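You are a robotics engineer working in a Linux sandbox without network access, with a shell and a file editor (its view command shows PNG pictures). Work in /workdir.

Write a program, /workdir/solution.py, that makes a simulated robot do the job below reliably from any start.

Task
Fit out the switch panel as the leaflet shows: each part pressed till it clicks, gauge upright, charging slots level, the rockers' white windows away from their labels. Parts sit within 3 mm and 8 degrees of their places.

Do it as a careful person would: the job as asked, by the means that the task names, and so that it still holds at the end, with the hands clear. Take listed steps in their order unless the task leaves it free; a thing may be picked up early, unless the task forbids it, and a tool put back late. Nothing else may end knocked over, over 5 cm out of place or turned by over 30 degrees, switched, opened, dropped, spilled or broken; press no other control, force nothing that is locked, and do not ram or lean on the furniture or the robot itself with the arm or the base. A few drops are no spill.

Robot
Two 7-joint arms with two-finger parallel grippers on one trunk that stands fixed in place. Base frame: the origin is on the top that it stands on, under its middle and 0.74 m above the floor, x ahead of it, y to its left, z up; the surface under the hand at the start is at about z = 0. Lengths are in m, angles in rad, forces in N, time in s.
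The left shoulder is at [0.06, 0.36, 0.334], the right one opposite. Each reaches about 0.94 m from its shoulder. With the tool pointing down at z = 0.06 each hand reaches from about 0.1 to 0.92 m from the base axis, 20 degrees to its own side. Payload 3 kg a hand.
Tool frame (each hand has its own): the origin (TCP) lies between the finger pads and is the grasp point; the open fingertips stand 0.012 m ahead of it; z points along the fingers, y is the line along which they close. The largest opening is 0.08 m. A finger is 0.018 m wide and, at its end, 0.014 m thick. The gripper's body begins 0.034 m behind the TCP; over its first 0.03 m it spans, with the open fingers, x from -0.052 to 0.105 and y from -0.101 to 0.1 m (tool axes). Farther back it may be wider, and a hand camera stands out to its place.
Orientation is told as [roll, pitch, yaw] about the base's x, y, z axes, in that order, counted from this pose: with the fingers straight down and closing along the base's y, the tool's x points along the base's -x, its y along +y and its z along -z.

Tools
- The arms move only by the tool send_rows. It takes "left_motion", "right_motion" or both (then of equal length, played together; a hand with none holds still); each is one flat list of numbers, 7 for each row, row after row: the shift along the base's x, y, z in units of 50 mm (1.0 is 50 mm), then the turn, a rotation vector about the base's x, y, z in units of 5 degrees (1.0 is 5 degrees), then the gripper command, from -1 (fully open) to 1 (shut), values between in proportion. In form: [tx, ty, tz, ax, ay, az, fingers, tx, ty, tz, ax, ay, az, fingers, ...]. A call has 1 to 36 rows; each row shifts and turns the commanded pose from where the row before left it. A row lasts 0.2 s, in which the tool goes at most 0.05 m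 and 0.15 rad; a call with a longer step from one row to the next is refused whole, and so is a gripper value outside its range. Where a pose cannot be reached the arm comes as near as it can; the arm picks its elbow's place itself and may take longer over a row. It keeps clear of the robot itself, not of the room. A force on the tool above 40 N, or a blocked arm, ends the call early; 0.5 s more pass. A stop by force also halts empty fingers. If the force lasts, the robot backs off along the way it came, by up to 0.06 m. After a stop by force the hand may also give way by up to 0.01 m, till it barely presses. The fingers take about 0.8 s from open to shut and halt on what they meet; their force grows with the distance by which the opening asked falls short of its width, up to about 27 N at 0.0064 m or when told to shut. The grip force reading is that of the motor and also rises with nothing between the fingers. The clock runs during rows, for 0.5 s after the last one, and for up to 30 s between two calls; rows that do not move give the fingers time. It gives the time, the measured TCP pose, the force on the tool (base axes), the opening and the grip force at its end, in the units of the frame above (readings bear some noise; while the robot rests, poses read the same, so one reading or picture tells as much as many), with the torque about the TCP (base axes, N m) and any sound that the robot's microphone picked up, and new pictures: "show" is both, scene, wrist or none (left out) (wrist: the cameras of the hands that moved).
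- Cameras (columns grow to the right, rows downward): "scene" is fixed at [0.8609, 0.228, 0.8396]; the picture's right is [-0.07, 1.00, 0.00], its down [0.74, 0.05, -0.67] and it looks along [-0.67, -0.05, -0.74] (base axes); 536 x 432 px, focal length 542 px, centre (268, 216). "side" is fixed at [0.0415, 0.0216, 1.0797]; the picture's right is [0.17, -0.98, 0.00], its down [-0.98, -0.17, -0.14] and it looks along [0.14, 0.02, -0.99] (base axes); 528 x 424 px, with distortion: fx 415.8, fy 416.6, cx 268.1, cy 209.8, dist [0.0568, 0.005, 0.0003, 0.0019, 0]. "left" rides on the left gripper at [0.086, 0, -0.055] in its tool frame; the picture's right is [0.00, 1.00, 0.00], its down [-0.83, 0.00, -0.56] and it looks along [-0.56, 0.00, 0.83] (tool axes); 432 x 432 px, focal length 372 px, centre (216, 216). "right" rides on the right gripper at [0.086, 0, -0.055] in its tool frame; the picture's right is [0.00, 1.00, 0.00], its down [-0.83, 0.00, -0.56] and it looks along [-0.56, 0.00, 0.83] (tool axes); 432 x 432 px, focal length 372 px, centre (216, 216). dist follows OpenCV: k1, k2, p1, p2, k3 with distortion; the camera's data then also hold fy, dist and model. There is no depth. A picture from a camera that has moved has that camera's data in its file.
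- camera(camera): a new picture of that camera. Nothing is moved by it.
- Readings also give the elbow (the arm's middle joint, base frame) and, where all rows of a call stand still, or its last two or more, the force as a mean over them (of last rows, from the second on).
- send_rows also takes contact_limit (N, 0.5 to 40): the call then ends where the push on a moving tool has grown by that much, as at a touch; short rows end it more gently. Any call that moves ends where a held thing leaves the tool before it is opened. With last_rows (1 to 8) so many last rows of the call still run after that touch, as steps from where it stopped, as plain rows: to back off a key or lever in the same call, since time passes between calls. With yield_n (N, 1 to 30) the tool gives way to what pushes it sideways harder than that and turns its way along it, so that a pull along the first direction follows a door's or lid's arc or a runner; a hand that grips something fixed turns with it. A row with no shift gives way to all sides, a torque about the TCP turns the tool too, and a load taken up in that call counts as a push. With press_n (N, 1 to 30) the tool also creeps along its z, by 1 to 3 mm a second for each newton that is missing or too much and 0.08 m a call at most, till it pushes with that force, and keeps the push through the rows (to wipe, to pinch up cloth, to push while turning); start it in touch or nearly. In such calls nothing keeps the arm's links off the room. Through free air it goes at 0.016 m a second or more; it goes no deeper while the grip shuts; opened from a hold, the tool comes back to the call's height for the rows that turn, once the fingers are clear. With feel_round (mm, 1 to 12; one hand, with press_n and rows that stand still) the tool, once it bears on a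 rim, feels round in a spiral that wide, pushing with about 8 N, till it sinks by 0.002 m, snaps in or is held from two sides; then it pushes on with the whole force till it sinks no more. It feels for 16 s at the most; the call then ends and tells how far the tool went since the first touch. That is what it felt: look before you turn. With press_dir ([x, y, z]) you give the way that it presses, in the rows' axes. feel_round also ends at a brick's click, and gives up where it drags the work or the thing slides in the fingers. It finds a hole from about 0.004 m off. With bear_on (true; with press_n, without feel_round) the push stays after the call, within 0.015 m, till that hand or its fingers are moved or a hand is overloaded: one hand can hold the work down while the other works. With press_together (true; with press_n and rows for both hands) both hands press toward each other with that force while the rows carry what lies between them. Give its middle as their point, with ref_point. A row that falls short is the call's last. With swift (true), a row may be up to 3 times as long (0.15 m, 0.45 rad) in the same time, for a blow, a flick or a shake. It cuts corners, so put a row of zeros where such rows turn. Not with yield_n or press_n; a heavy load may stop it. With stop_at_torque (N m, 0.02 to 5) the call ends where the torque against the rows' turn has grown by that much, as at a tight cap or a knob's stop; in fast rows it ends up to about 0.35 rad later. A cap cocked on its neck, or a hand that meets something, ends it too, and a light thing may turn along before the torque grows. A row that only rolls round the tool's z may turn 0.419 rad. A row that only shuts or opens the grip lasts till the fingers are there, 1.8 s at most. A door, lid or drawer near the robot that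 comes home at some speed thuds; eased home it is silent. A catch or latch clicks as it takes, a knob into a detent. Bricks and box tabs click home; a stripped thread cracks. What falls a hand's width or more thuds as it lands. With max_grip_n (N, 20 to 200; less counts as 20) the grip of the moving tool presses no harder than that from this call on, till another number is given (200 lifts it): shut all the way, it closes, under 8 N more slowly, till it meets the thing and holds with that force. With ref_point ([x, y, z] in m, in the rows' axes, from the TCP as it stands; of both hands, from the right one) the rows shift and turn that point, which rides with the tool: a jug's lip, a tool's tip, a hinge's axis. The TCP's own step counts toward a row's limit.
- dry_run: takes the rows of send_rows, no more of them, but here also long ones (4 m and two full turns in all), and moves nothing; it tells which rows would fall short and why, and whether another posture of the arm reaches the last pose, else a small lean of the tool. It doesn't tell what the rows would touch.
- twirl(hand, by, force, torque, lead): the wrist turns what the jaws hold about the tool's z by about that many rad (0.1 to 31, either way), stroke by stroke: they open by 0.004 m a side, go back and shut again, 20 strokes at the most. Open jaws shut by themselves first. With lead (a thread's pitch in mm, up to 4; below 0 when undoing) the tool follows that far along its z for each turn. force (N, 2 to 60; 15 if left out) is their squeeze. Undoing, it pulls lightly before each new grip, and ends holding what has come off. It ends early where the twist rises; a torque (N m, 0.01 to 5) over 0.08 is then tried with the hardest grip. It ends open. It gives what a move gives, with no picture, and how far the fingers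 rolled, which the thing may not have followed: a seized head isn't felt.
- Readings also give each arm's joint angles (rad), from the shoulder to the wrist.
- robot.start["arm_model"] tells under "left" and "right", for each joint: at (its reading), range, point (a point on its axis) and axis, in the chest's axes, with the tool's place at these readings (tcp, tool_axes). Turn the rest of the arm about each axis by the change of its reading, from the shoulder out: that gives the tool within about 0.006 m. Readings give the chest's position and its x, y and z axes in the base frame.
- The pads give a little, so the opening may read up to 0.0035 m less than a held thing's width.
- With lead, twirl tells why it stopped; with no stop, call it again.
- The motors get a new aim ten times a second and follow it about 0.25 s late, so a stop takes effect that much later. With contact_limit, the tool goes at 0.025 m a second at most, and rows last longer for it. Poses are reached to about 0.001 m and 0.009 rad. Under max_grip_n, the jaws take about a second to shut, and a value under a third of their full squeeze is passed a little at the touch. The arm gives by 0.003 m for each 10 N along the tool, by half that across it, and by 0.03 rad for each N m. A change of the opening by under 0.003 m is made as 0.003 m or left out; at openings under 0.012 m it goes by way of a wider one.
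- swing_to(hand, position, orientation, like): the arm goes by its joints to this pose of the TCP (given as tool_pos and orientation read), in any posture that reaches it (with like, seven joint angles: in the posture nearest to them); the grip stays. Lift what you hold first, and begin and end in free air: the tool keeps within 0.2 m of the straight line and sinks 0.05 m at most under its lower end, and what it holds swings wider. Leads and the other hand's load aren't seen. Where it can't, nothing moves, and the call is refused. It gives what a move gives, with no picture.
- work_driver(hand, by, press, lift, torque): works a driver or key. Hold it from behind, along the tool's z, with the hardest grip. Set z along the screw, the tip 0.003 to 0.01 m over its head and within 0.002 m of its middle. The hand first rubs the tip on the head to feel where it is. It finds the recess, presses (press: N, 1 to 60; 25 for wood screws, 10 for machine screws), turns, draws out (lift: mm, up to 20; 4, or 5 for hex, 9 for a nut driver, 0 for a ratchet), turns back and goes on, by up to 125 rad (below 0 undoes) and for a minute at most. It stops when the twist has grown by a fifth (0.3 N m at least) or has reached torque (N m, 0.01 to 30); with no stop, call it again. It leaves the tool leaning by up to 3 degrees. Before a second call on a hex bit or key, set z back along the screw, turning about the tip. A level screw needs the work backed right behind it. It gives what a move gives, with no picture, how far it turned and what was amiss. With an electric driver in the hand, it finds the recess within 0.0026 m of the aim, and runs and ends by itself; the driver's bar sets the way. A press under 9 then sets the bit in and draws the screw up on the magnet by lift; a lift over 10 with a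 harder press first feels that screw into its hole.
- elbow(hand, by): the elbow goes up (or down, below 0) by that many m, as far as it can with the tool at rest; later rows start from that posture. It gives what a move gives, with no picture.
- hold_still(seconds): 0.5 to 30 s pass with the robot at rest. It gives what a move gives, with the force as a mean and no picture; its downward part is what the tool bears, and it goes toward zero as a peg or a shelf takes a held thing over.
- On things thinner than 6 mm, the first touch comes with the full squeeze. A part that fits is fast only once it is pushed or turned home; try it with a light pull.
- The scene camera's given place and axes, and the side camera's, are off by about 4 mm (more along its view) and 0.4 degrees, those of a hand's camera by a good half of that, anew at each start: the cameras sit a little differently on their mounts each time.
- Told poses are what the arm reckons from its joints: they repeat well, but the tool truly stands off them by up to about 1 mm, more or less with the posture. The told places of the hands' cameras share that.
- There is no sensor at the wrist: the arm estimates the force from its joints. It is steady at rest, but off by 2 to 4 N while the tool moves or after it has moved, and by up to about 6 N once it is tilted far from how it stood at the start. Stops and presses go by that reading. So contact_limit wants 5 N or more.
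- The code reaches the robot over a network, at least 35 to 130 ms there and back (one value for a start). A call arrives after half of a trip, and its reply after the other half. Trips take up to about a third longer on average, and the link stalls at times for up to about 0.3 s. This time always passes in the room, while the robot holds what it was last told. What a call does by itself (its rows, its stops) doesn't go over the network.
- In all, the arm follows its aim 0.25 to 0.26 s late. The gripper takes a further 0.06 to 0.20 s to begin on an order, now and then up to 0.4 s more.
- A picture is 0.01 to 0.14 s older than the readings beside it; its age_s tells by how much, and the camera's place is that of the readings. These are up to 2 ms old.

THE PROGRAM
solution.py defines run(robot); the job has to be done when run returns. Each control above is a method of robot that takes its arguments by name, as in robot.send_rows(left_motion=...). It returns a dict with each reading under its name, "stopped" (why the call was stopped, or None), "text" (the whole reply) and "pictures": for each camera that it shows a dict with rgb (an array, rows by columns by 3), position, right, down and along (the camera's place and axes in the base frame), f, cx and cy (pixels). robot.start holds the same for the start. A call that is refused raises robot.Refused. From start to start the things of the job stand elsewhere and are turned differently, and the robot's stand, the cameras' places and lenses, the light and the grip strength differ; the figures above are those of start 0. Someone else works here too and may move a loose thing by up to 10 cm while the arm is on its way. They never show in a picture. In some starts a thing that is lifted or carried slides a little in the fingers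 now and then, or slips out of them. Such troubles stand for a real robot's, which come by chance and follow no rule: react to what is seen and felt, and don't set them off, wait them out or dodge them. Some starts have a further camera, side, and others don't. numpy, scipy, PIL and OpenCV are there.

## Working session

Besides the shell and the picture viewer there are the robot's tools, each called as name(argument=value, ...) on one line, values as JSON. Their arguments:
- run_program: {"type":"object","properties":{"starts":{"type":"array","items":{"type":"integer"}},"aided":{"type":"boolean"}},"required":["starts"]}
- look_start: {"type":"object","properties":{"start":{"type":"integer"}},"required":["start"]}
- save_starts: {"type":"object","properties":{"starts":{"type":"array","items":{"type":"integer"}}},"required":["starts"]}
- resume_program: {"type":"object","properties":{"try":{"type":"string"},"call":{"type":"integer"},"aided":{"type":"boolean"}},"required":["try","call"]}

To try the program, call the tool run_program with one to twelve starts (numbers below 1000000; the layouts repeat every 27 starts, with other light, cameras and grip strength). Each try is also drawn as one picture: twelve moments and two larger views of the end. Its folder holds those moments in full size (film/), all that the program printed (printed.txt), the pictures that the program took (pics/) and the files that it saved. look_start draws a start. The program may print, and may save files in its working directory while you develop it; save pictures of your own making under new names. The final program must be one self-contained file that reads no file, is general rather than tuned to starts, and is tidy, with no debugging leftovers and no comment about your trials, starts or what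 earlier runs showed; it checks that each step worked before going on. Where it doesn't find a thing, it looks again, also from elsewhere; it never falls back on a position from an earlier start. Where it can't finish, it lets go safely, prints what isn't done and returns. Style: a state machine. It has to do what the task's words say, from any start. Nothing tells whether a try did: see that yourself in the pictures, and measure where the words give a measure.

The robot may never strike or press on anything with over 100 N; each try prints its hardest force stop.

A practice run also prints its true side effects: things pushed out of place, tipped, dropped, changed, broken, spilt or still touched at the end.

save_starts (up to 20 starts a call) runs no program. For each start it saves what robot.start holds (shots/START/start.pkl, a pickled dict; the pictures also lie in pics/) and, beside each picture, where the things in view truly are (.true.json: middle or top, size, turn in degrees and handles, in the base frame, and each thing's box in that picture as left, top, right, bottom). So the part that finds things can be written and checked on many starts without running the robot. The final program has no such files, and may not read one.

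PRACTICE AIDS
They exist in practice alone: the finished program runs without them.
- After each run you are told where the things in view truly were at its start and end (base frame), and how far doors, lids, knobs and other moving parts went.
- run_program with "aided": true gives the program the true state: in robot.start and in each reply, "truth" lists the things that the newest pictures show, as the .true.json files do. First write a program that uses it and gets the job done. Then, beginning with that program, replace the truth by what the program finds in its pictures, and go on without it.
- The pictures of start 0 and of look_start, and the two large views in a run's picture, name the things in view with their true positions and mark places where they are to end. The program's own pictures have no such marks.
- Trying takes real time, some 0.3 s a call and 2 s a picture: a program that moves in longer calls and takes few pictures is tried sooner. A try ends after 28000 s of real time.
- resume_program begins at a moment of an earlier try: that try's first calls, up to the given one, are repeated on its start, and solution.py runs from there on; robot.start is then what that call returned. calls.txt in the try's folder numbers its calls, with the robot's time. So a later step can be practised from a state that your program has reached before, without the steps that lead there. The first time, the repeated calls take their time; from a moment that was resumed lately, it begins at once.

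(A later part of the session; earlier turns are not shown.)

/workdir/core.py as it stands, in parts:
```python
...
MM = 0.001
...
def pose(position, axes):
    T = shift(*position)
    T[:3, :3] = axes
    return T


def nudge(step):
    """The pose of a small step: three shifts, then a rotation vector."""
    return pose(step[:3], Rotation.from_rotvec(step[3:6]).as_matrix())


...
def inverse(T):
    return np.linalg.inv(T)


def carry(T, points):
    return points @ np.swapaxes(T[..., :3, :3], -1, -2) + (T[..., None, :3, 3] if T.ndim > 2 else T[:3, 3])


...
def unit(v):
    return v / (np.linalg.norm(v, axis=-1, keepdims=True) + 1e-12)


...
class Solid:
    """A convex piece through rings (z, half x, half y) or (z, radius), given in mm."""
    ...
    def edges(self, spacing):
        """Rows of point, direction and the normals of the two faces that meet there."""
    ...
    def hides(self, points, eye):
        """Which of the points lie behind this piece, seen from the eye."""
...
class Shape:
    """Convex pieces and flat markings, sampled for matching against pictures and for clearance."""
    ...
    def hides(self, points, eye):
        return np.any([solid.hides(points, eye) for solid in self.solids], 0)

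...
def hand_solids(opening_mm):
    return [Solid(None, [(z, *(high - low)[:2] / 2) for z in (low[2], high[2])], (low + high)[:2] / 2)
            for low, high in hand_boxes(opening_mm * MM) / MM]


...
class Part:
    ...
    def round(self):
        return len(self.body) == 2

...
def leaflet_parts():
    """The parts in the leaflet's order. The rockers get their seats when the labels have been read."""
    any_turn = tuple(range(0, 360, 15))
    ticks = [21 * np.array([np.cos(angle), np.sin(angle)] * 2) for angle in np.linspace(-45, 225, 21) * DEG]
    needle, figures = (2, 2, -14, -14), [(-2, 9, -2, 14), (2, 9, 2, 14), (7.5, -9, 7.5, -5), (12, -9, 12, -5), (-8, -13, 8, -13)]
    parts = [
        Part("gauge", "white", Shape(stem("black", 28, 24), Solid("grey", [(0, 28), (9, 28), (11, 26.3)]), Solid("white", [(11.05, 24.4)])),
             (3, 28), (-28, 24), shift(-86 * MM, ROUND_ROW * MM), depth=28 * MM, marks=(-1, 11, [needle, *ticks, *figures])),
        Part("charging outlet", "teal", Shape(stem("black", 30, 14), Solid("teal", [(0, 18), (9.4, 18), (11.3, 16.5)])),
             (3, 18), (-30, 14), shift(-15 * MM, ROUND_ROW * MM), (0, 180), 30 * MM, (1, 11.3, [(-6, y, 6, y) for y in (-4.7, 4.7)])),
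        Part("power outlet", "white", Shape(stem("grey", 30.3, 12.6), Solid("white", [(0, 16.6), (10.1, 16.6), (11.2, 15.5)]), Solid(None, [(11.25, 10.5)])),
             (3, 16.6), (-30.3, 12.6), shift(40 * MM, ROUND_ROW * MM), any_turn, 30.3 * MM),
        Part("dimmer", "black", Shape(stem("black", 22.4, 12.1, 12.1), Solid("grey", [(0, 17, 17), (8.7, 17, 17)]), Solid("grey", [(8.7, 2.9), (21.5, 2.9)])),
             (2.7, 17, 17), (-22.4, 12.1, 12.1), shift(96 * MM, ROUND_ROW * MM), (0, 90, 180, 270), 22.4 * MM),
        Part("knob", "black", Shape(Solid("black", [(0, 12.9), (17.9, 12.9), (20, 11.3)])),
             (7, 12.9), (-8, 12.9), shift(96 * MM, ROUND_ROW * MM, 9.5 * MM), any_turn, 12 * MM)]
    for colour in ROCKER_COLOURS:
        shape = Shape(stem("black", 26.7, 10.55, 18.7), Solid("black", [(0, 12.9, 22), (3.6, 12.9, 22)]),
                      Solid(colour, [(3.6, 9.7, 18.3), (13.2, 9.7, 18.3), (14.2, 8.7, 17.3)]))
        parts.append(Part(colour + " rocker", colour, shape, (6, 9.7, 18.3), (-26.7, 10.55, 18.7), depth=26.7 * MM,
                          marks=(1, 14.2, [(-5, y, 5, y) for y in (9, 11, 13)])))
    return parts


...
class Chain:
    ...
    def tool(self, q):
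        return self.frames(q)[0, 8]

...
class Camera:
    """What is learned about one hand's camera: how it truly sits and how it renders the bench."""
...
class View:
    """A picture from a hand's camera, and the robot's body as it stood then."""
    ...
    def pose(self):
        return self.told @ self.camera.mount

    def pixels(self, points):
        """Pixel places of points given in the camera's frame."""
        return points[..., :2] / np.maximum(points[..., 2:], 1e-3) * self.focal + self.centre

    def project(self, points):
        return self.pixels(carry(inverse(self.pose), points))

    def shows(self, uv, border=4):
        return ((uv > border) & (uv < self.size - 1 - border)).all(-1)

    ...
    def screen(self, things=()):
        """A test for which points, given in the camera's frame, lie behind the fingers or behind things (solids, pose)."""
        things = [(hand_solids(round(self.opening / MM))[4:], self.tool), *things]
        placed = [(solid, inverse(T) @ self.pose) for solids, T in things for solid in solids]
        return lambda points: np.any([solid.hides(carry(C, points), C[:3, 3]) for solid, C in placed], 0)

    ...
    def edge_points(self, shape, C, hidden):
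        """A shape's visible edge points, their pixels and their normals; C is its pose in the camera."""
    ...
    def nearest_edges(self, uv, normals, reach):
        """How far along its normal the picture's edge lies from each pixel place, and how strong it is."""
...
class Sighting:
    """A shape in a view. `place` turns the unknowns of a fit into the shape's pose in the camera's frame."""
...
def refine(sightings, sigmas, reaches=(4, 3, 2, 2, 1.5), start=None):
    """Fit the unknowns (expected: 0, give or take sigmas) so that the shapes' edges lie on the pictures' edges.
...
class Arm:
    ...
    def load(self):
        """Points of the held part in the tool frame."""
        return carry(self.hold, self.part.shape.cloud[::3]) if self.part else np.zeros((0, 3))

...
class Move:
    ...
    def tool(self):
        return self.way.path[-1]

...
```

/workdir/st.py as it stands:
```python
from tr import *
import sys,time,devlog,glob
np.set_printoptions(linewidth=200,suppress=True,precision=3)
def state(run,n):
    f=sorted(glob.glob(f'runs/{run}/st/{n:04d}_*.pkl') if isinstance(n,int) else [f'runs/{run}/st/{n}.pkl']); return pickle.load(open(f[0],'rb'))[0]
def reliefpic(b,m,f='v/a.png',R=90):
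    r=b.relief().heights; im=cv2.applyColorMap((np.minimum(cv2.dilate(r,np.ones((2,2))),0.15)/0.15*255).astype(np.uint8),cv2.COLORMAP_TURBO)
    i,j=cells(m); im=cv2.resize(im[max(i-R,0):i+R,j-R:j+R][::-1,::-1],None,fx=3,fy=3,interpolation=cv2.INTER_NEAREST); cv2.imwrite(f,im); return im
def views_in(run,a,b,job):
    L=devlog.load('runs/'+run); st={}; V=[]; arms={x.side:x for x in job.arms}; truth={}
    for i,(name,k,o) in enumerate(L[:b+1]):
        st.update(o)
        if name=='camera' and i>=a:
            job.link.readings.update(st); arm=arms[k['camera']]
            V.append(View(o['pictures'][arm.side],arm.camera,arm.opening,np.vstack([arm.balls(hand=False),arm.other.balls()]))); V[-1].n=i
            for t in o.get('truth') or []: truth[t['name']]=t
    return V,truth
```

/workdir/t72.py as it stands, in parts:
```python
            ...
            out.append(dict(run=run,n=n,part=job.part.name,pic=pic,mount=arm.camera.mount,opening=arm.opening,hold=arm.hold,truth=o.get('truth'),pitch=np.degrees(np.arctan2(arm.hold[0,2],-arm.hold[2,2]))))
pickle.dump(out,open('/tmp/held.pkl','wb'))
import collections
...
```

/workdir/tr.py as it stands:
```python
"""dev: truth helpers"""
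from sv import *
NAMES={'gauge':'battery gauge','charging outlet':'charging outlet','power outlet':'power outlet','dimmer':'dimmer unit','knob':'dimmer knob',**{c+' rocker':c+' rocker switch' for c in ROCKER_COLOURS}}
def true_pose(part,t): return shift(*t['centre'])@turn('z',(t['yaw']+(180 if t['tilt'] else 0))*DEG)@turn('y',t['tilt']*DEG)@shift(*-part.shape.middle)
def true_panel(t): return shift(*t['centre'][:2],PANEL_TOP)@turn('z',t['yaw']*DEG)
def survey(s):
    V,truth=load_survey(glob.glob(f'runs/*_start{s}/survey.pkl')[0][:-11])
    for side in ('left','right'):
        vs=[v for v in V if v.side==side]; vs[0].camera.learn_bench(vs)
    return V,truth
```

```bash
cd /workdir; export OPENBLAS_NUM_THREADS=1; cat > t73.py <<'E'
"""refine the shape parameters from held views"""
from st import *
D=pickle.load(open('/tmp/held.pkl','rb')); which=sys.argv[1]
D=[d for d in D if d['part'].endswith(which)]
if which=='rocker': D=[d for i,d in enumerate(D) if abs(d['pitch'])>8 or i%3==0]
def st(paint,L,c,i,*half): return Solid(paint,[(-L,*np.subtract(half,i)),(c-L,*half),(0,*half)])
M={'rocker':(dict(L=26.7,c=2,i=2,hx=10.55,hy=18.7,bz=3.6,bx=12.9,by=22,px=9.7,py=18.3,top=14.2,bev=1),
   lambda L,c,i,hx,hy,bz,bx,by,px,py,top,bev: Shape(st('black',L,c,i,hx,hy),Solid('black',[(0,bx,by),(bz,bx,by)]),Solid('red',[(bz,px,py),(top-bev,px,py),(top,px-bev,py-bev)]))),
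 'gauge':(dict(L=28,c=2,i=2,r=24,R=28,h=9,top=11,rt=26.3,face=24.4),lambda L,c,i,r,R,h,top,rt,face: Shape(st('black',L,c,i,r),Solid('grey',[(0,R),(h,R),(top,rt)]),Solid('white',[(top+.05,face)]))),
 'charging outlet':(dict(L=30,c=2,i=2,r=14,R=18,h=9.4,top=11.3,rt=16.5),lambda L,c,i,r,R,h,top,rt: Shape(st('black',L,c,i,r),Solid('teal',[(0,R),(h,R),(top,rt)]))),
 'power outlet':(dict(L=30.3,c=2,i=2,r=12.6,R=16.6,h=10.1,top=11.2,rt=15.5,face=10.5),lambda L,c,i,r,R,h,top,rt,face: Shape(st('grey',L,c,i,r),Solid('white',[(0,R),(h,R),(top,rt)]),Solid(None,[(top+.05,face)]))),
 'dimmer':(dict(L=22.4,c=2,i=2,r=12.1,R=17,h=8.7,s=2.9,top=21.5),lambda L,c,i,r,R,h,s,top: Shape(st('black',L,c,i,r,r),Solid('grey',[(0,R,R),(h,R,R)]),Solid('grey',[(h,s),(top,s)])))}
p,make=M[which]
for d in D:
    cam=Camera(); cam.mount=d['mount']; d['view']=View(d['pic'],cam,d['opening']); d['hid']=d['view'].screen(); d['x']=np.zeros(6)
sig=np.array([3.5*MM,1.2*MM,3.5*MM,0.02,0.1,0.02])
def score(p,keep=False,show=False):
    shape=make(**p); S=[]
    for d in D:
        v=d['view']; place=lambda x: inverse(v.pose)@v.tool@nudge(x*sig)@d['hold']
        x,_=refine([Sighting(v,shape,place,d['hid'])],np.ones(6),(4,3,2),d['x'])
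        _,uv,nn=v.edge_points(shape,place(x),d['hid']); m,s=v.nearest_edges(uv,nn,3)
        S.append(np.mean(np.exp(-m**2/2/0.6**2)*s**2/(s**2+16)))
        if keep: d['x']=x
    if show: print(sorted((int(d['pitch']),round(s,2)) for d,s in zip(D,S)))
    return np.mean(S)
best=score(p,True,True); print(best,flush=True)
for step in (0.6,0.3,0.15):
  for rep in range(2):
    for k in list(p)+['Lc']:
        if k in('R','by'): continue
        for sg in (1,-1):
            got=False
            while True:
                q={**p,k:round(p[k]+sg*step,2)} if k!='Lc' else {**p,'L':round(p['L']+sg*step,2),'c':round(p['c']+sg*step,2)}
                if min(q.values())<0.1: break
                s=score(q)
                if s<=best+3e-4: break
                p,best,got=q,score(q,True),True
            if got: break
    print(step,round(best,3),p,flush=True)
score(p,show=True)
E
(python t73.py rocker > /tmp/r1.txt 2>&1 &) ; for w in gauge "charging outlet" "power outlet" dimmer; do timeout 280 python t73.py "$w" | sed 's/np.float64//g' | (head -2; tail -2); done; cat /tmp/r1.txt | sed 's/np.float64//g'
```

```text
[(-17, (0.54)), (0, (0.64)), (0, (0.64)), (1, (0.58)), (1, (0.61)), (8, (0.61)), (8, (0.63)), (8, (0.68)), (17, (0.58)), (20, (0.63))]
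0.6131951822798536
[(-9, (0.87)), (-8, (0.79)), (0, (0.83)), (0, (0.88)), (0, (0.88)), (0, (0.9)), (0, (0.91)), (0, (0.91)), (9, (0.81)), (17, (0.9))]
0.8683959869930502
[(-10, (0.62)), (-9, (0.63)), (-9, (0.66)), (-9, (0.67)), (-9, (0.67)), (-8, (0.69)), (-6, (0.66)), (-2, (0.63)), (0, (0.63)), (0, (0.64)), (0, (0.64)), (0, (0.69))]
0.6520256951861717
[(-18, (0.43)), (-12, (0.7)), (-11, (0.57)), (-9, (0.58)), (-9, (0.64)), (-8, (0.56)), (-1, (0.69)), (3, (0.59)), (5, (0.65))]
0.5998698923187531
[(-27, (0.39)), (-19, (0.53)), (-19, (0.61)), (-19, (0.64)), (-18, (0.58)), (-17, (0.61)), (-15, (0.5)), (-13, (0.49)), (-10, (0.53)), (-10, (0.53)), (-10, (0.53)), (-10, (0.62)), (-10, (0.65)), (-9, (0.6)), (-8, (0.62)), (-8, (0.64)), (-7, (0.65)), (-2, (0.62)), (0, (0.52)), (0, (0.56)), (0, (0.57)), (7, (0.53)), (8, (0.58)), (17, (0.7)), (18, (0.7)), (26, (0.53)), (27, (0.54))]
0.5757675126324896
0.6 0.638 {'L': 26.7, 'c': 2.6, 'i': 2, 'hx': 10.55, 'hy': 18.7, 'bz': 3.6, 'bx': 12.9, 'by': 22, 'px': 9.1, 'py': 18.9, 'top': 15.4, 'bev': 1}
0.6 0.638 {'L': 26.7, 'c': 2.6, 'i': 2, 'hx': 10.55, 'hy': 18.7, 'bz': 3.6, 'bx': 12.9, 'by': 22, 'px': 9.1, 'py': 18.9, 'top': 15.4, 'bev': 1}
0.3 0.638 {'L': 26.7, 'c': 2.6, 'i': 2, 'hx': 10.55, 'hy': 18.7, 'bz': 3.6, 'bx': 12.9, 'by': 22, 'px': 9.1, 'py': 18.9, 'top': 15.4, 'bev': 1}
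0.3 0.638 {'L': 26.7, 'c': 2.6, 'i': 2, 'hx': 10.55, 'hy': 18.7, 'bz': 3.6, 'bx': 12.9, 'by': 22, 'px': 9.1, 'py': 18.9, 'top': 15.4, 'bev': 1}
0.15 0.643 {'L': 26.7, 'c': 2.6, 'i': 2, 'hx': 10.55, 'hy': 18.7, 'bz': 3.45, 'bx': 12.9, 'by': 22, 'px': 9.1, 'py': 18.9, 'top': 15.25, 'bev': 0.85}
0.15 0.643 {'L': 26.85, 'c': 2.6, 'i': 2, 'hx': 10.55, 'hy': 18.7, 'bz': 3.45, 'bx': 12.9, 'by': 22, 'px': 9.1, 'py': 18.9, 'top': 15.25, 'bev': 0.85}
[(-27, (0.52)), (-19, (0.63)), (-19, (0.63)), (-19, (0.67)), (-18, (0.69)), (-17, (0.7)), (-15, (0.73)), (-13, (0.59)), (-10, (0.73)), (-10, (0.73)), (-10, (0.75)), (-10, (0.75)), (-10, (0.81)), (-9, (0.66)), (-8, (0.65)), (-8, (0.77)), (-7, (0.59)), (-2, (0.67)), (0, (0.47)), (0, (0.5)), (0, (0.65)), (7, (0.59)), (8, (0.65)), (17, (0.56)), (18, (0.58)), (26, (0.53)), (27, (0.57))]
```

```bash
cd /workdir; export OPENBLAS_NUM_THREADS=1; python - <<'E'
import pickle,cv2,numpy as np
D=[d for d in pickle.load(open('/tmp/held.pkl','rb')) if d['part'].endswith('rocker')]
D.sort(key=lambda d:d['pitch']); S=[D[i] for i in (0,2,14,24,35,38)]
ims=[]
for d in S:
    im=np.float32(d['pic']['rgb'][150:400,96:336,::-1])/255; ims.append(cv2.resize(np.uint8(255*im**0.55),None,fx=2.2,fy=2.2,interpolation=cv2.INTER_CUBIC))
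cv2.imwrite('v/a.png',np.vstack([np.hstack(ims[:3]),np.hstack(ims[3:])])); print([round(d['pitch']) for d in S])
E
```

```text
[-28, -19, -9, 0, 17, 27]
```

View /workdir/v/a.png

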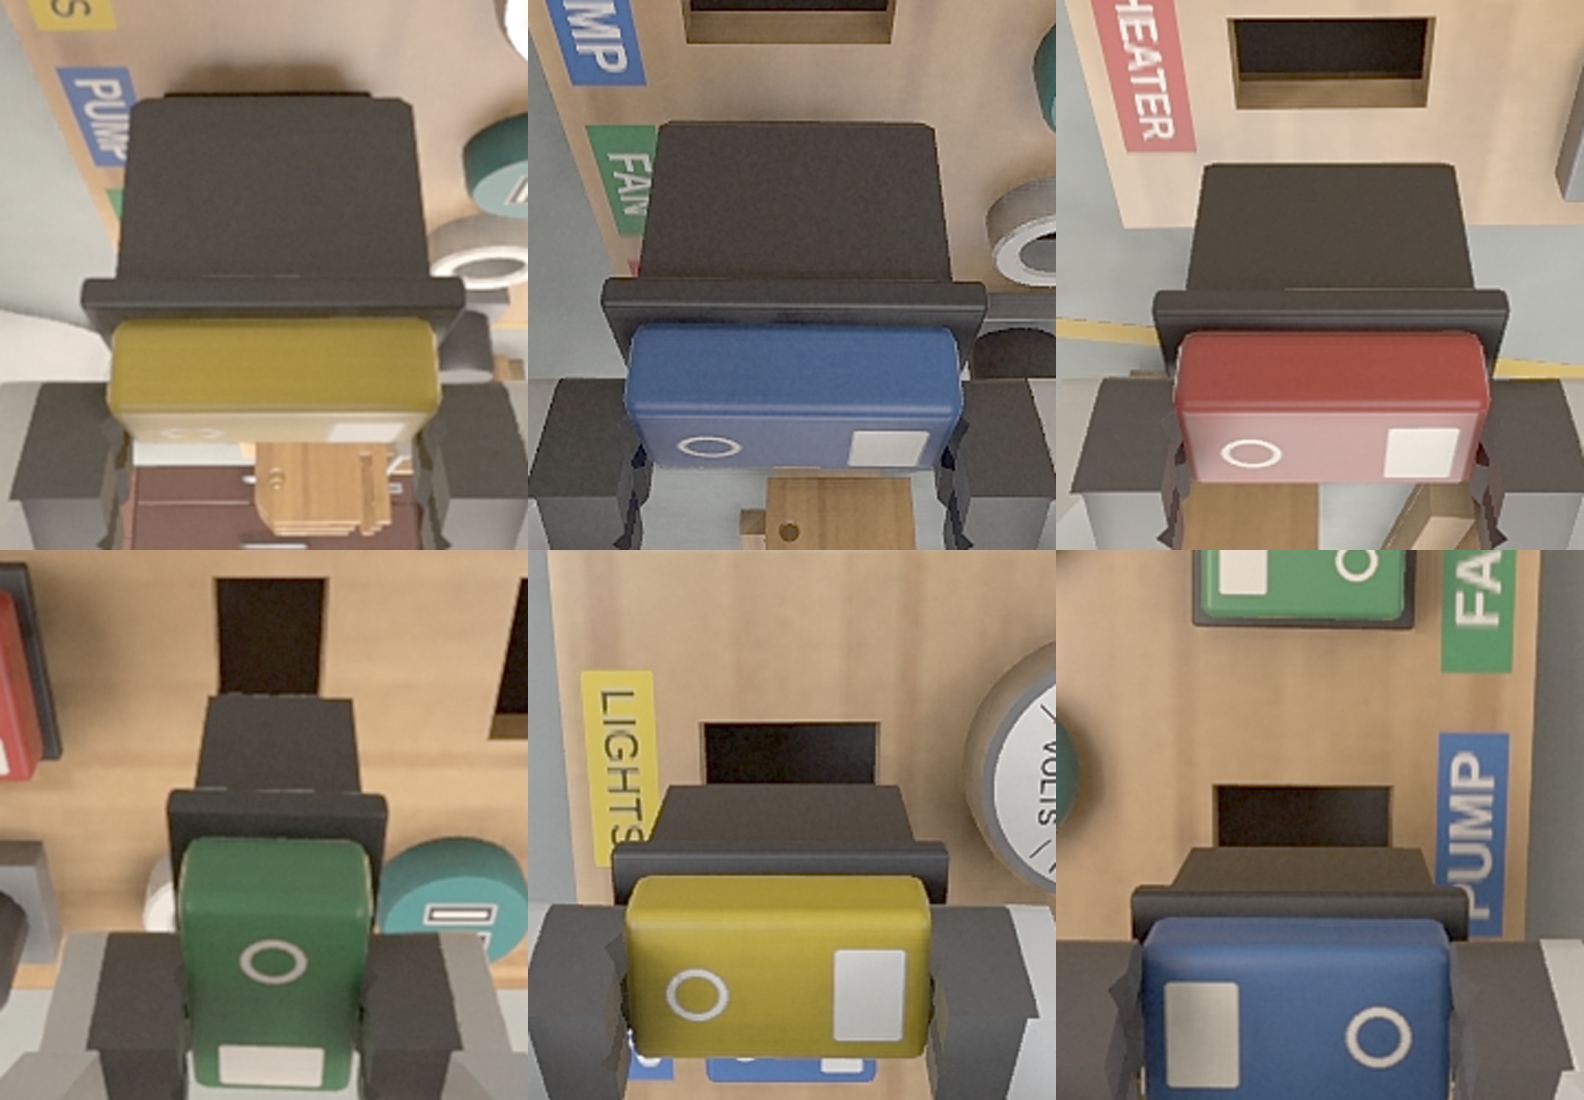

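```bash
cd /workdir; export OPENBLAS_NUM_THREADS=1; python - <<'E'
s=open('t73.py').read()
s=s.replace("if which=='rocker': D=[d for i,d in enumerate(D) if abs(d['pitch'])>8 or i%3==0]","if which=='rocker': D=[d for i,d in enumerate(D) if d['pitch']>-8 or d['pitch']<-15 or i%2==0]")
s=s.replace("px=9.7,py=18.3,top=14.2,bev=1)","px=9.6,py=18.6,top=14.8,bev=1,z0=4,bb=0.6,bh=1)").replace("px,py,top,bev:","px,py,top,bev,z0,bb,bh:").replace("[(bz,px,py),(top-bev,px,py)","[(z0,px-bb,py-bb),(z0+bh,px,py),(top-bev,px,py)").replace("L=26.7,c=2,","L=26.8,c=2.6,")
open('t73.py','w').write(s)
E
(python t73.py rocker > /tmp/r1.txt 2>&1 &) ; for w in gauge "charging outlet" "power outlet" dimmer; do timeout 280 python t73.py "$w" > /tmp/r2.txt; tail -2 /tmp/r2.txt | sed 's/np.float64//g'; done; sleep 120; cat /tmp/r1.txt | sed 's/np.float64//g'
```

```text
0.15 0.779 {'L': 26.5, 'c': 2, 'i': 1.1, 'r': 24.3, 'R': 28, 'h': 9.75, 'top': 12.05, 'rt': 26.75, 'face': 24.4}
[(-17, (0.65)), (0, (0.8)), (0, (0.83)), (1, (0.8)), (1, (0.81)), (8, (0.81)), (8, (0.82)), (8, (0.82)), (17, (0.72)), (20, (0.73))]
0.15 0.882 {'L': 29.7, 'c': 2.15, 'i': 1.4, 'r': 14, 'R': 18, 'h': 9.1, 'top': 11.3, 'rt': 16.5}
[(-9, (0.92)), (-8, (0.83)), (0, (0.84)), (0, (0.87)), (0, (0.88)), (0, (0.91)), (0, (0.91)), (0, (0.94)), (9, (0.82)), (17, (0.91))]
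0.15 0.718 {'L': 30.6, 'c': 2.15, 'i': 1.4, 'r': 12.6, 'R': 16.6, 'h': 9.65, 'top': 10.6, 'rt': 16.1, 'face': 10.35}
[(-10, (0.71)), (-9, (0.71)), (-9, (0.72)), (-9, (0.72)), (-9, (0.74)), (-8, (0.74)), (-6, (0.72)), (-2, (0.72)), (0, (0.69)), (0, (0.7)), (0, (0.71)), (0, (0.74))]
0.15 0.682 {'L': 23.6, 'c': 2.9, 'i': 2.3, 'r': 12.1, 'R': 17, 'h': 8.1, 's': 2.9, 'top': 20.75}
[(-18, (0.63)), (-12, (0.73)), (-11, (0.64)), (-9, (0.7)), (-9, (0.73)), (-8, (0.62)), (-1, (0.75)), (3, (0.65)), (5, (0.69))]
[(-27, (0.44)), (-19, (0.61)), (-19, (0.7)), (-19, (0.75)), (-18, (0.69)), (-17, (0.65)), (-15, (0.65)), (-10, (0.55)), (-10, (0.62)), (-8, (0.65)), (-7, (0.66)), (-5, (0.68)), (-4, (0.59)), (-2, (0.59)), (-2, (0.59)), (0, (0.35)), (0, (0.49)), (0, (0.52)), (0, (0.52)), (0, (0.52)), (0, (0.54)), (0, (0.63)), (0, (0.71)), (1, (0.58)), (1, (0.6)), (1, (0.63)), (3, (0.61)), (7, (0.5)), (8, (0.52)), (17, (0.58)), (18, (0.59)), (26, (0.52)), (27, (0.53))]
0.586607025161876
0.6 0.659 {'L': 27.4, 'c': 2.6, 'i': 2, 'hx': 10.55, 'hy': 18.7, 'bz': 4.2, 'bx': 12.9, 'by': 22, 'px': 10.2, 'py': 18.6, 'top': 14.8, 'bev': 1, 'z0': 3.4, 'bb': 0.6, 'bh': 1}
0.6 0.672 {'L': 27.4, 'c': 2.6, 'i': 2, 'hx': 10.55, 'hy': 18.7, 'bz': 3.6, 'bx': 12.9, 'by': 22, 'px': 10.2, 'py': 18.6, 'top': 14.8, 'bev': 1.6, 'z0': 2.8, 'bb': 0.6, 'bh': 1}
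0.3 0.695 {'L': 27.4, 'c': 2.6, 'i': 2.3, 'hx': 10.55, 'hy': 18.7, 'bz': 3.6, 'bx': 12.9, 'by': 22, 'px': 10.5, 'py': 18.6, 'top': 14.8, 'bev': 1.3, 'z0': 2.5, 'bb': 0.9, 'bh': 1}
0.3 0.697 {'L': 27.1, 'c': 2.6, 'i': 2.3, 'hx': 10.55, 'hy': 18.7, 'bz': 3.6, 'bx': 12.9, 'by': 22, 'px': 10.5, 'py': 18.6, 'top': 14.8, 'bev': 1.3, 'z0': 2.5, 'bb': 0.9, 'bh': 1}
0.15 0.7 {'L': 27.1, 'c': 2.6, 'i': 2.15, 'hx': 10.55, 'hy': 18.7, 'bz': 3.6, 'bx': 12.9, 'by': 22, 'px': 10.5, 'py': 18.6, 'top': 14.8, 'bev': 1.15, 'z0': 2.5, 'bb': 0.9, 'bh': 1}
0.15 0.702 {'L': 26.95, 'c': 2.75, 'i': 2.15, 'hx': 10.55, 'hy': 18.7, 'bz': 3.6, 'bx': 12.9, 'by': 22, 'px': 10.5, 'py': 18.6, 'top': 14.8, 'bev': 1.15, 'z0': 2.5, 'bb': 0.9, 'bh': 1}
[(-27, (0.63)), (-19, (0.64)), (-19, (0.67)), (-19, (0.77)), (-18, (0.75)), (-17, (0.69)), (-15, (0.74)), (-10, (0.7)), (-10, (0.74)), (-8, (0.7)), (-7, (0.7)), (-5, (0.72)), (-4, (0.69)), (-2, (0.72)), (-2, (0.74)), (0, (0.64)), (0, (0.64)), (0, (0.69)), (0, (0.7)), (0, (0.71)), (0, (0.73)), (0, (0.74)), (0, (0.82)), (1, (0.58)), (1, (0.75)), (1, (0.75)), (3, (0.73)), (7, (0.57)), (8, (0.68)), (17, (0.77)), (18, (0.78)), (26, (0.64)), (27, (0.66))]
```

```bash
cd /workdir; export OPENBLAS_NUM_THREADS=1; cat > t72.py <<'E'
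"""collect all close views of parts with their fitted poses, for shape refinement"""
from st import *
import core
out=[]
class Stop(Exception): pass
for run in sys.argv[1:]:
    lines=open(f'runs/{run}/trace.txt').read().split('\n'); L=devlog.load('runs/'+run)
    T=[l.split() for l in lines if l[:1].isdigit()]
    for a,b in zip(T,T[1:]):
        if (a[2],b[2]) in (('sight','align'),('inspect','pick'),('hand_over','decide'),('check','choose')):
            job=state(run,f'{int(a[0]):04d}_{a[2]}'); n=[int(a[0])]
            class R:
                Refused=KeyError
                def camera(self,camera):
                    n[0]+=1; name,k,o=L[n[0]]; assert name=='camera' and k['camera']==camera; return o
            job.link.robot=R(); fit0=core.fit
            def fit(shape,T,sights,frame,sigmas):
                Tn,m=fit0(shape,T,sights,frame,sigmas)
                if shape is not job.part.shape: return Tn,m
                for view,hid in sights:
                    pts=carry(inverse(view.pose)@Tn,shape.cloud)
                    hands=[(round(arm.opening/MM),arm.pose) for arm in job.arms if arm.camera is not view.camera and a[2]=='hand_over']
                    v=View.__new__(View); v.__dict__={k:x for k,x in view.__dict__.items() if k in('camera','opening','focal','centre','rgb','told','tool','size')}
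                    out.append(dict(run=run,n=n[0],part=job.part.name,kind=a[2],view=v,T=Tn,m=m,hands=hands))
                raise Stop
            core.fit=fit
            try: getattr(job,a[2])()
            except Stop: pass
            core.fit=fit0
    print(run,len(out),flush=True)
pickle.dump(out,open('/tmp/held.pkl','wb'))
E
timeout 570 python t72.py 023_start27 023_start39 023_start40 023_start48 023_start53 022_start29 022_start37 022_start41 022_start45 2>&1 | tail -20
```

```text
023_start27 45
023_start39 86
023_start40 129
023_start48 176
023_start53 220
022_start29 269
022_start37 317
022_start41 362
022_start45 408
```

```bash
cd /workdir; export OPENBLAS_NUM_THREADS=1; cat > t74.py <<'E'
from st import *
D=pickle.load(open('/tmp/held.pkl','rb')); P={p.name:p for p in leaflet_parts()}
rows=[]
for w in ('gauge','charging outlet','power outlet','dimmer','knob','rocker'):
    S=[]
    for d in D:
        if d['part'].endswith(w):
            sh=P[d['part']].shape; e=carry(inverse(d['T']),d['view'].pose[:3,3])-sh.middle; el=np.degrees(np.arcsin(unit(e)[2]))
            uv=d['view'].project(carry(d['T'],sh.middle)); S.append((el,np.linalg.norm(e),uv,d))
    print(w,len(S),sorted(int(s[0]) for s in S)[::max(1,len(S)//15)])
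    ims=[]
    for want in (-25,0,12,30):
        el,dist,uv,d=min(S,key=lambda s:abs(s[0]-want)+100*s[1]); r=int(372*(sh.radius*0.95)/dist)
        im=cv2.getRectSubPix(d['view'].rgb[:,:,::-1].copy(),(2*r,2*r),tuple(map(float,uv))); ims.append(cv2.resize(np.uint8(255*(im/255)**0.55),(330,330),interpolation=cv2.INTER_CUBIC))
    rows.append(np.hstack(ims))
cv2.imwrite('v/a.png',np.vstack(rows[:3])); cv2.imwrite('v/b.png',np.vstack(rows[3:]))
E
python t74.py
```

```text
gauge 30 [28, 43, 44, 46, 51, 52, 55, 57, 57, 57, 58, 59, 61, 62, 71]
charging outlet 27 [36, 42, 42, 42, 42, 42, 43, 50, 51, 55, 55, 56, 56, 57, 57, 57, 57, 58, 58, 58, 58, 58, 58, 58, 62, 63, 65]
power outlet 51 [-72, -52, -50, -39, -31, -30, 6, 30, 35, 36, 42, 49, 51, 52, 52, 57, 59]
dimmer 56 [-84, -50, -48, -38, -37, -29, -28, 19, 29, 31, 32, 38, 44, 46, 47, 48, 50, 57, 59]
knob 33 [30, 35, 36, 37, 42, 48, 52, 52, 53, 53, 54, 55, 55, 58, 60, 64, 86]
rocker 211 [-87, -60, -47, -39, -32, -12, 25, 32, 39, 43, 45, 50, 54, 57, 60, 80]
```

View /workdir/v/a.png

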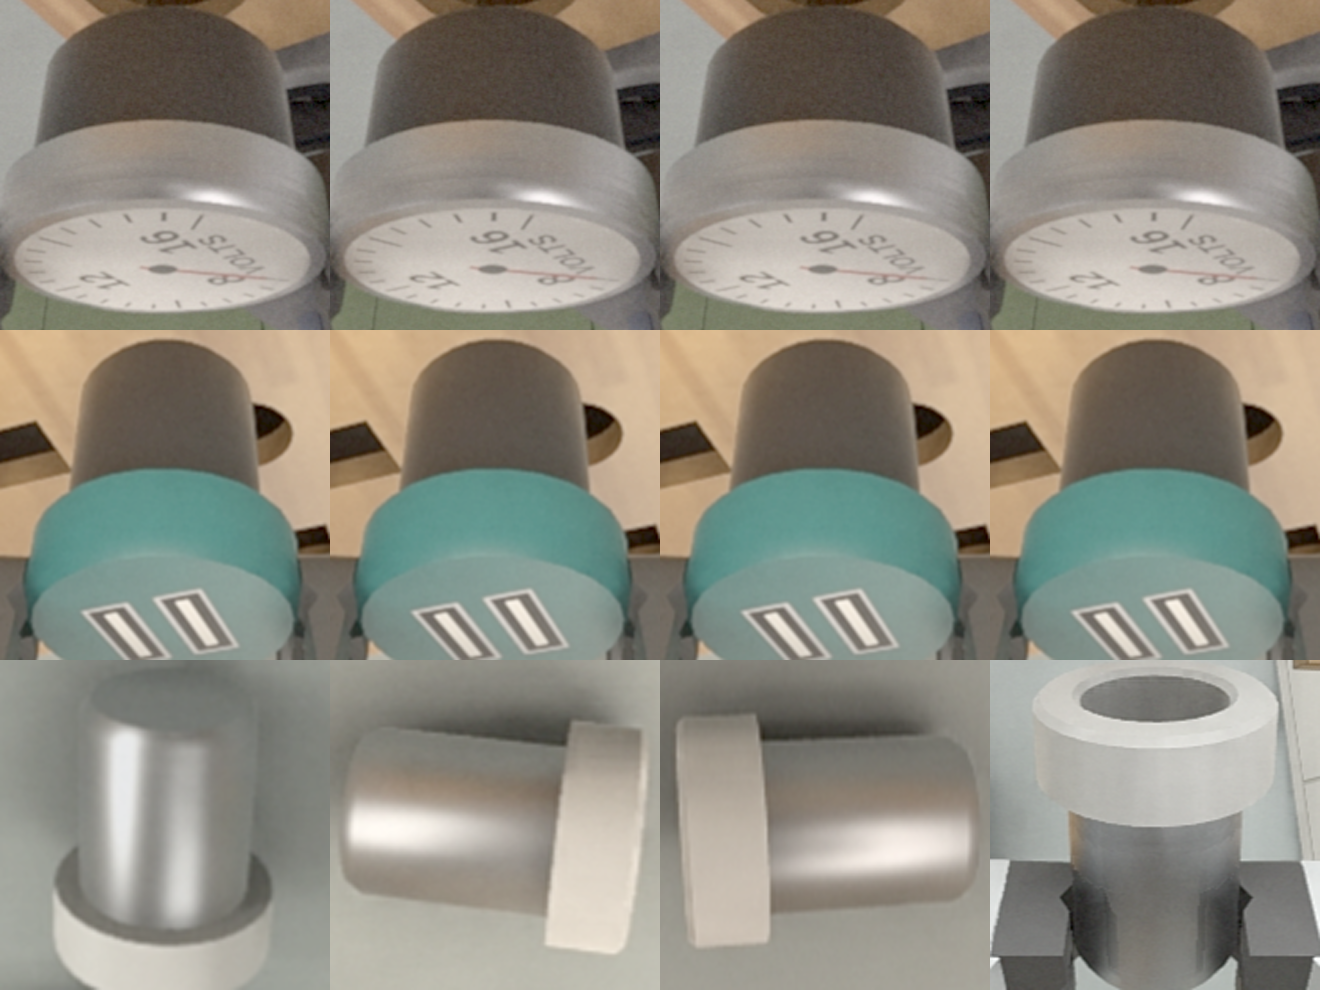

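View /workdir/v/b.png

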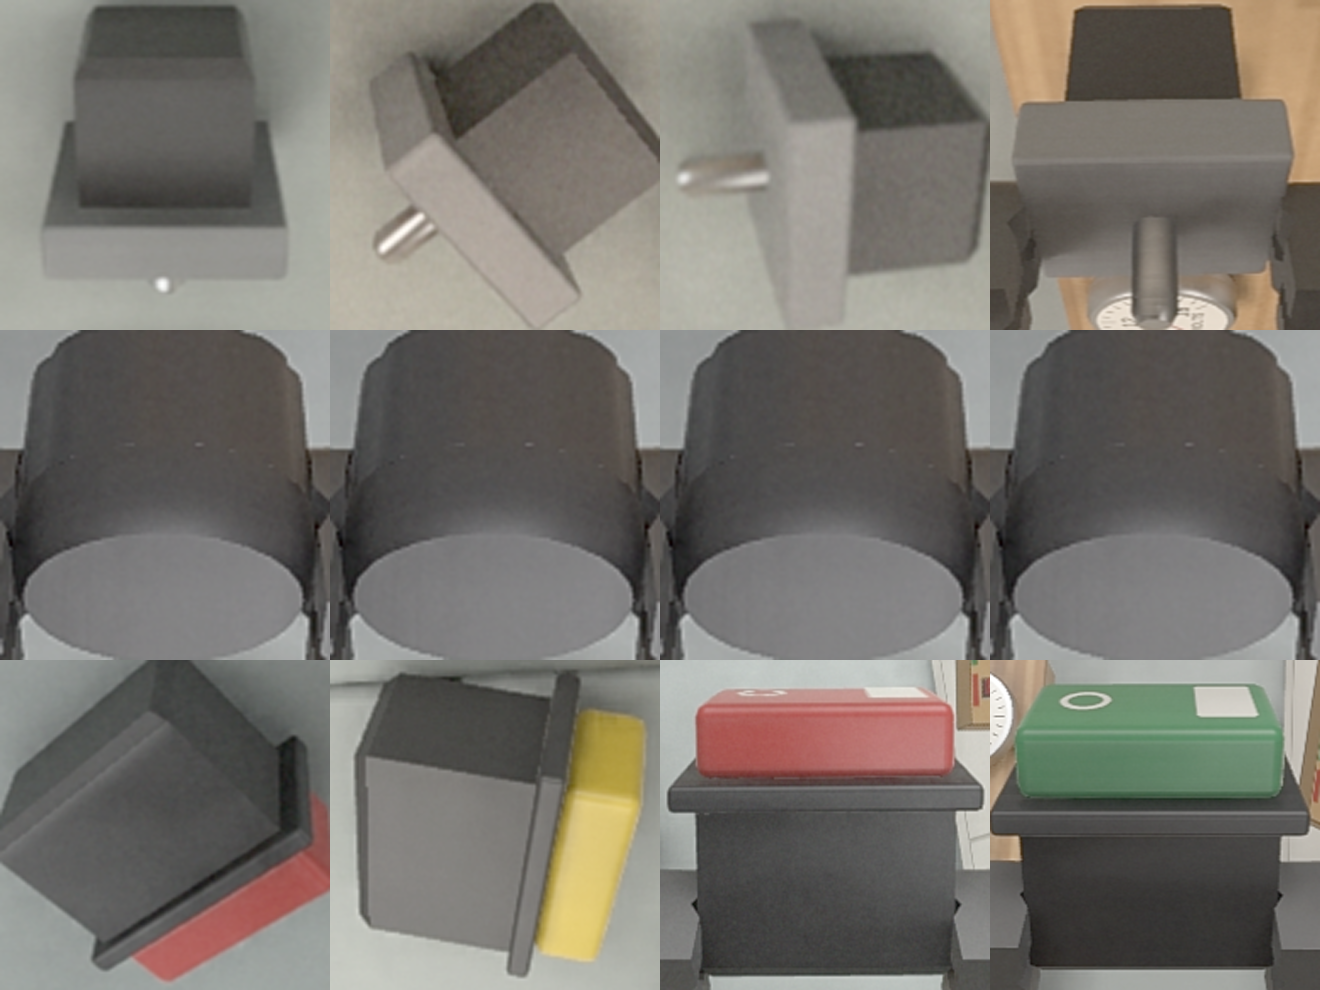

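```bash
cd /workdir; export OPENBLAS_NUM_THREADS=1; cat > t73.py <<'E'
"""bundle adjustment of the shape parameters"""
from st import *
D0=pickle.load(open('/tmp/held.pkl','rb'))
def st(paint,L,c,i,*half): return Solid(paint,[(-L,*np.subtract(half,i)),(c-L,*half),(0,*half)])
M={'rocker':(dict(L=(26.5,.2),c=2.6,i=2,hx=10.55,hy=18.7,bz=3.8,bx=(12.9,.1),by=(21.9,.03),px=10,py=18.6,top=(14.8,.2),bev=1,bb=0.6),
   lambda L,c,i,hx,hy,bz,bx,by,px,py,top,bev,bb: Shape(st('black',L,c,i,hx,hy),Solid('black',[(0,bx,by),(bz,bx,by)]),Solid('red',[(bz,px-bb,py-bb),(bz+1,px,py),(top-bev,px,py),(top,px-bev,py-bev)]))),
 'gauge':(dict(L=(28,.1),c=2.5,i=2,r=24.2,R=(28,.03),h=9.3,top=(11.2,.1),rt=26.5,face=24.4),lambda L,c,i,r,R,h,top,rt,face: Shape(st('black',L,c,i,r),Solid('grey',[(0,R),(h,R),(top,rt)]),Solid('white',[(top+.05,face)]))),
 'charging outlet':(dict(L=(30,.1),c=2.5,i=2,r=14,R=(18,.03),h=9.2,top=(11.2,.1),rt=16.5),lambda L,c,i,r,R,h,top,rt: Shape(st('black',L,c,i,r),Solid('teal',[(0,R),(h,R),(top,rt)]))),
 'power outlet':(dict(L=(30,.2),c=2.5,i=2,r=12.6,R=(16.55,.03),h=10,top=(11,.2),rt=15.8,face=10.5),lambda L,c,i,r,R,h,top,rt,face: Shape(st('grey',L,c,i,r),Solid('white',[(0,R),(h,R),(top,rt)]),Solid(None,[(top+.05,face)]))),
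 'dimmer':(dict(L=(22.3,.2),c=2.5,i=2,r=12.1,R=(16.9,.03),h=8.7,s=2.9,top=(21.8,.2),b=1),lambda L,c,i,r,R,h,s,top,b: Shape(st('black',L,c,i,r,r),Solid('grey',[(0,R,R),(h,R,R)]),Solid('grey',[(h,s),(top-b,s),(top,s-b)]))),
 'knob':(dict(R=(12.9,.05),r0=12.5,h=17.9,top=(20,.1),rt=11.3),lambda R,r0,h,top,rt: Shape(Solid('black',[(0,r0),(h,R),(top,rt)])))}
def visible(shape,v,C,hid):
    eye=inverse(C)[:3,3]; E=shape.edges; t=eye-E[:,:3]; a,b=(E[:,6:9]*t).sum(1)>0,(E[:,9:12]*t).sum(1)>0
    k=np.flatnonzero((a!=b)|(a&shape.sharp)); k=k[~shape.hides(E[k,:3],eye)]; P=carry(C,E[k,:3]); uv=v.pixels(P); al=v.pixels(carry(C,E[k,:3]+MM*E[k,3:6]))-uv
    ln=np.linalg.norm(al,axis=1); keep=v.shows(uv)&(ln>0.3*np.median(ln))&~hid(P)
    return k[keep],uv[keep],(unit(al)[:,::-1]*[1,-1])[keep]
for which in sys.argv[1:]:
    D=[d for d in D0 if d['part'].endswith(which) and d['m']>0.55]; spec,make=M[which]; K=list(spec)
    if len(D)>110: D=[d for i,d in enumerate(D) if d['kind']=='sight' or i%3==0]
    p0=np.array([np.ravel(spec[k])[0] for k in K],float); sp=np.array([spec[k][1] if isinstance(spec[k],tuple) else 1 for k in K]); p=p0.copy()
    for d in D:
        v=d['view']; v.smooth=cv2.GaussianBlur(np.float32(v.rgb),(0,0),0.7); d['hid']=v.screen([(hand_solids(o),T) for o,T in d['hands']]); d['x']=np.zeros(6)
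    sig=np.array([3*MM]*3+[0.05]*3)
    for it,reach in enumerate([3,3,3,3,2,2,2,2,2,1.5,1.5,1.5]):
        shape=make(*p); dE=[]
        for j in range(len(K)):
            for e in (0.004,-0.004):
                s2=make(*(p+e*np.eye(len(K))[j]))
                if s2.edges.shape==shape.edges.shape: break
            dE.append((s2.edges[:,:3]-shape.edges[:,:3])/e)
        dE=np.array(dE); H=np.diag(sp**-2.)*30; g=-(p-p0)/sp**2*30; S={}
        for d in D:
            v=d['view']; place=lambda x: inverse(v.pose)@d['T']@nudge(x*sig)
            x,_=refine([Sighting(v,shape,place,d['hid'])],np.ones(6),(3,2,2),d['x']); d['x']=x; C=place(x)
            k,uv,nn=visible(shape,v,C,d['hid'])
            if len(k)<20: continue
            m,s=v.nearest_edges(uv,nn,reach); P=shape.edges[k,:3]
            A=((v.pixels(carry(np.array([place(x+1e-4*c) for c in np.eye(6)]),P))-uv)*nn).sum(2).T/1e-4
            B=((v.pixels(carry(C,P+0.01*dE[:,k]))-uv)*nn).sum(2).T/0.01
            w=s**2/(s**2+36)/(1+(m/(0.45*reach))**2)**2/0.36*min(1,120/len(k))
            AA=np.linalg.inv(A.T@(A*w[:,None])+np.eye(6)); BA=B.T@(A*w[:,None])
            H+=B.T@(B*w[:,None])-BA@AA@BA.T; g+=B.T@(w*m)-BA@AA@(A.T@(w*m)-x)
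            S.setdefault(d['kind'],[]).append(np.mean((abs(m)<1)&(s>3)))
        p=np.maximum(p+1.3*np.linalg.solve(H,g),0.2)
        if it in(0,5,11): print(which,it,{k:round(float(np.mean(s)),2) for k,s in S.items()},dict(zip(K,p.round(2).tolist())),flush=True)
E
(python t73.py rocker knob > /tmp/r1.txt 2>&1 &) ; timeout 500 python t73.py gauge "charging outlet" "power outlet" dimmer; sleep 20; cat /tmp/r1.txt
```

```text
gauge 0 {'inspect': 0.8, 'sight': 0.76, 'check': 0.68} {'L': 28.0, 'c': 2.83, 'i': 2.11, 'r': 24.02, 'R': 28.0, 'h': 8.82, 'top': 11.24, 'rt': 26.38, 'face': 24.08}
gauge 5 {'inspect': 0.93, 'sight': 0.95, 'check': 0.84} {'L': 28.0, 'c': 2.88, 'i': 2.09, 'r': 23.95, 'R': 28.0, 'h': 8.31, 'top': 11.23, 'rt': 26.38, 'face': 24.05}
gauge 11 {'inspect': 0.93, 'sight': 0.95, 'check': 0.84} {'L': 28.0, 'c': 2.86, 'i': 2.07, 'r': 23.94, 'R': 28.0, 'h': 8.5, 'top': 11.23, 'rt': 26.37, 'face': 24.05}
charging outlet 0 {'inspect': 0.99, 'sight': 0.95, 'check': 0.84} {'L': 30.01, 'c': 2.15, 'i': 1.62, 'r': 14.05, 'R': 18.0, 'h': 9.18, 'top': 11.2, 'rt': 16.56}
charging outlet 5 {'inspect': 1.0, 'sight': 0.97, 'check': 0.84} {'L': 30.01, 'c': 2.21, 'i': 1.69, 'r': 14.07, 'R': 18.0, 'h': 9.2, 'top': 11.2, 'rt': 16.59}
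charging outlet 11 {'inspect': 1.0, 'sight': 0.97, 'check': 0.83} {'L': 30.01, 'c': 2.21, 'i': 1.71, 'r': 14.07, 'R': 18.0, 'h': 9.21, 'top': 11.2, 'rt': 16.59}
power outlet 0 {'inspect': 0.87, 'hand_over': 0.74, 'sight': 0.74, 'check': 0.7} {'L': 30.06, 'c': 2.0, 'i': 1.24, 'r': 12.57, 'R': 16.55, 'h': 10.22, 'top': 10.88, 'rt': 15.9, 'face': 10.41}
power outlet 5 {'inspect': 0.86, 'hand_over': 0.83, 'sight': 0.8, 'check': 0.84} {'L': 30.05, 'c': 2.3, 'i': 1.4, 'r': 12.6, 'R': 16.55, 'h': 10.02, 'top': 10.56, 'rt': 16.64, 'face': 10.21}
power outlet 11 {'inspect': 0.87, 'hand_over': 0.82, 'sight': 0.84, 'check': 0.84} {'L': 30.04, 'c': 2.34, 'i': 1.46, 'r': 12.61, 'R': 16.55, 'h': 9.77, 'top': 10.57, 'rt': 16.69, 'face': 10.24}
dimmer 0 {'inspect': 0.9, 'hand_over': 0.8, 'sight': 0.81, 'check': 0.81} {'L': 22.34, 'c': 2.39, 'i': 1.58, 'r': 12.08, 'R': 16.9, 'h': 8.7, 's': 2.93, 'top': 21.7, 'b': 1.26}
dimmer 5 {'inspect': 0.93, 'hand_over': 0.86, 'sight': 0.92, 'check': 0.81} {'L': 22.36, 'c': 2.4, 'i': 1.65, 'r': 12.08, 'R': 16.9, 'h': 8.73, 's': 2.95, 'top': 21.72, 'b': 1.43}
dimmer 11 {'inspect': 0.93, 'hand_over': 0.87, 'sight': 0.92, 'check': 0.81} {'L': 22.35, 'c': 2.37, 'i': 1.65, 'r': 12.09, 'R': 16.9, 'h': 8.74, 's': 2.96, 'top': 21.74, 'b': 1.43}
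rocker 0 {'inspect': 0.84, 'hand_over': 0.68, 'sight': 0.76, 'check': 0.71} {'L': 26.53, 'c': 2.46, 'i': 1.71, 'hx': 10.53, 'hy': 18.69, 'bz': 3.72, 'bx': 12.88, 'by': 21.9, 'px': 10.16, 'py': 18.5, 'top': 14.8, 'bev': 0.99, 'bb': 0.75}
rocker 5 {'inspect': 0.88, 'hand_over': 0.77, 'sight': 0.84, 'check': 0.76} {'L': 26.51, 'c': 2.49, 'i': 1.64, 'hx': 10.5, 'hy': 18.68, 'bz': 3.59, 'bx': 12.87, 'by': 21.9, 'px': 10.46, 'py': 18.43, 'top': 14.77, 'bev': 1.12, 'bb': 1.4}
rocker 11 {'inspect': 0.89, 'hand_over': 0.78, 'sight': 0.85, 'check': 0.77} {'L': 26.51, 'c': 2.46, 'i': 1.63, 'hx': 10.51, 'hy': 18.68, 'bz': 3.56, 'bx': 12.88, 'by': 21.9, 'px': 10.48, 'py': 18.43, 'top': 14.78, 'bev': 1.17, 'bb': 1.64}
knob 0 {'inspect': 1.0, 'sight': 0.88, 'check': 0.99} {'R': 12.9, 'r0': 12.9, 'h': 17.93, 'top': 20.0, 'rt': 11.44}
knob 5 {'inspect': 1.0, 'sight': 0.92, 'check': 0.99} {'R': 12.9, 'r0': 12.86, 'h': 17.9, 'top': 20.0, 'rt': 11.4}
knob 11 {'inspect': 1.0, 'sight': 0.94, 'check': 0.99} {'R': 12.9, 'r0': 12.86, 'h': 17.9, 'top': 20.0, 'rt': 11.4}
```

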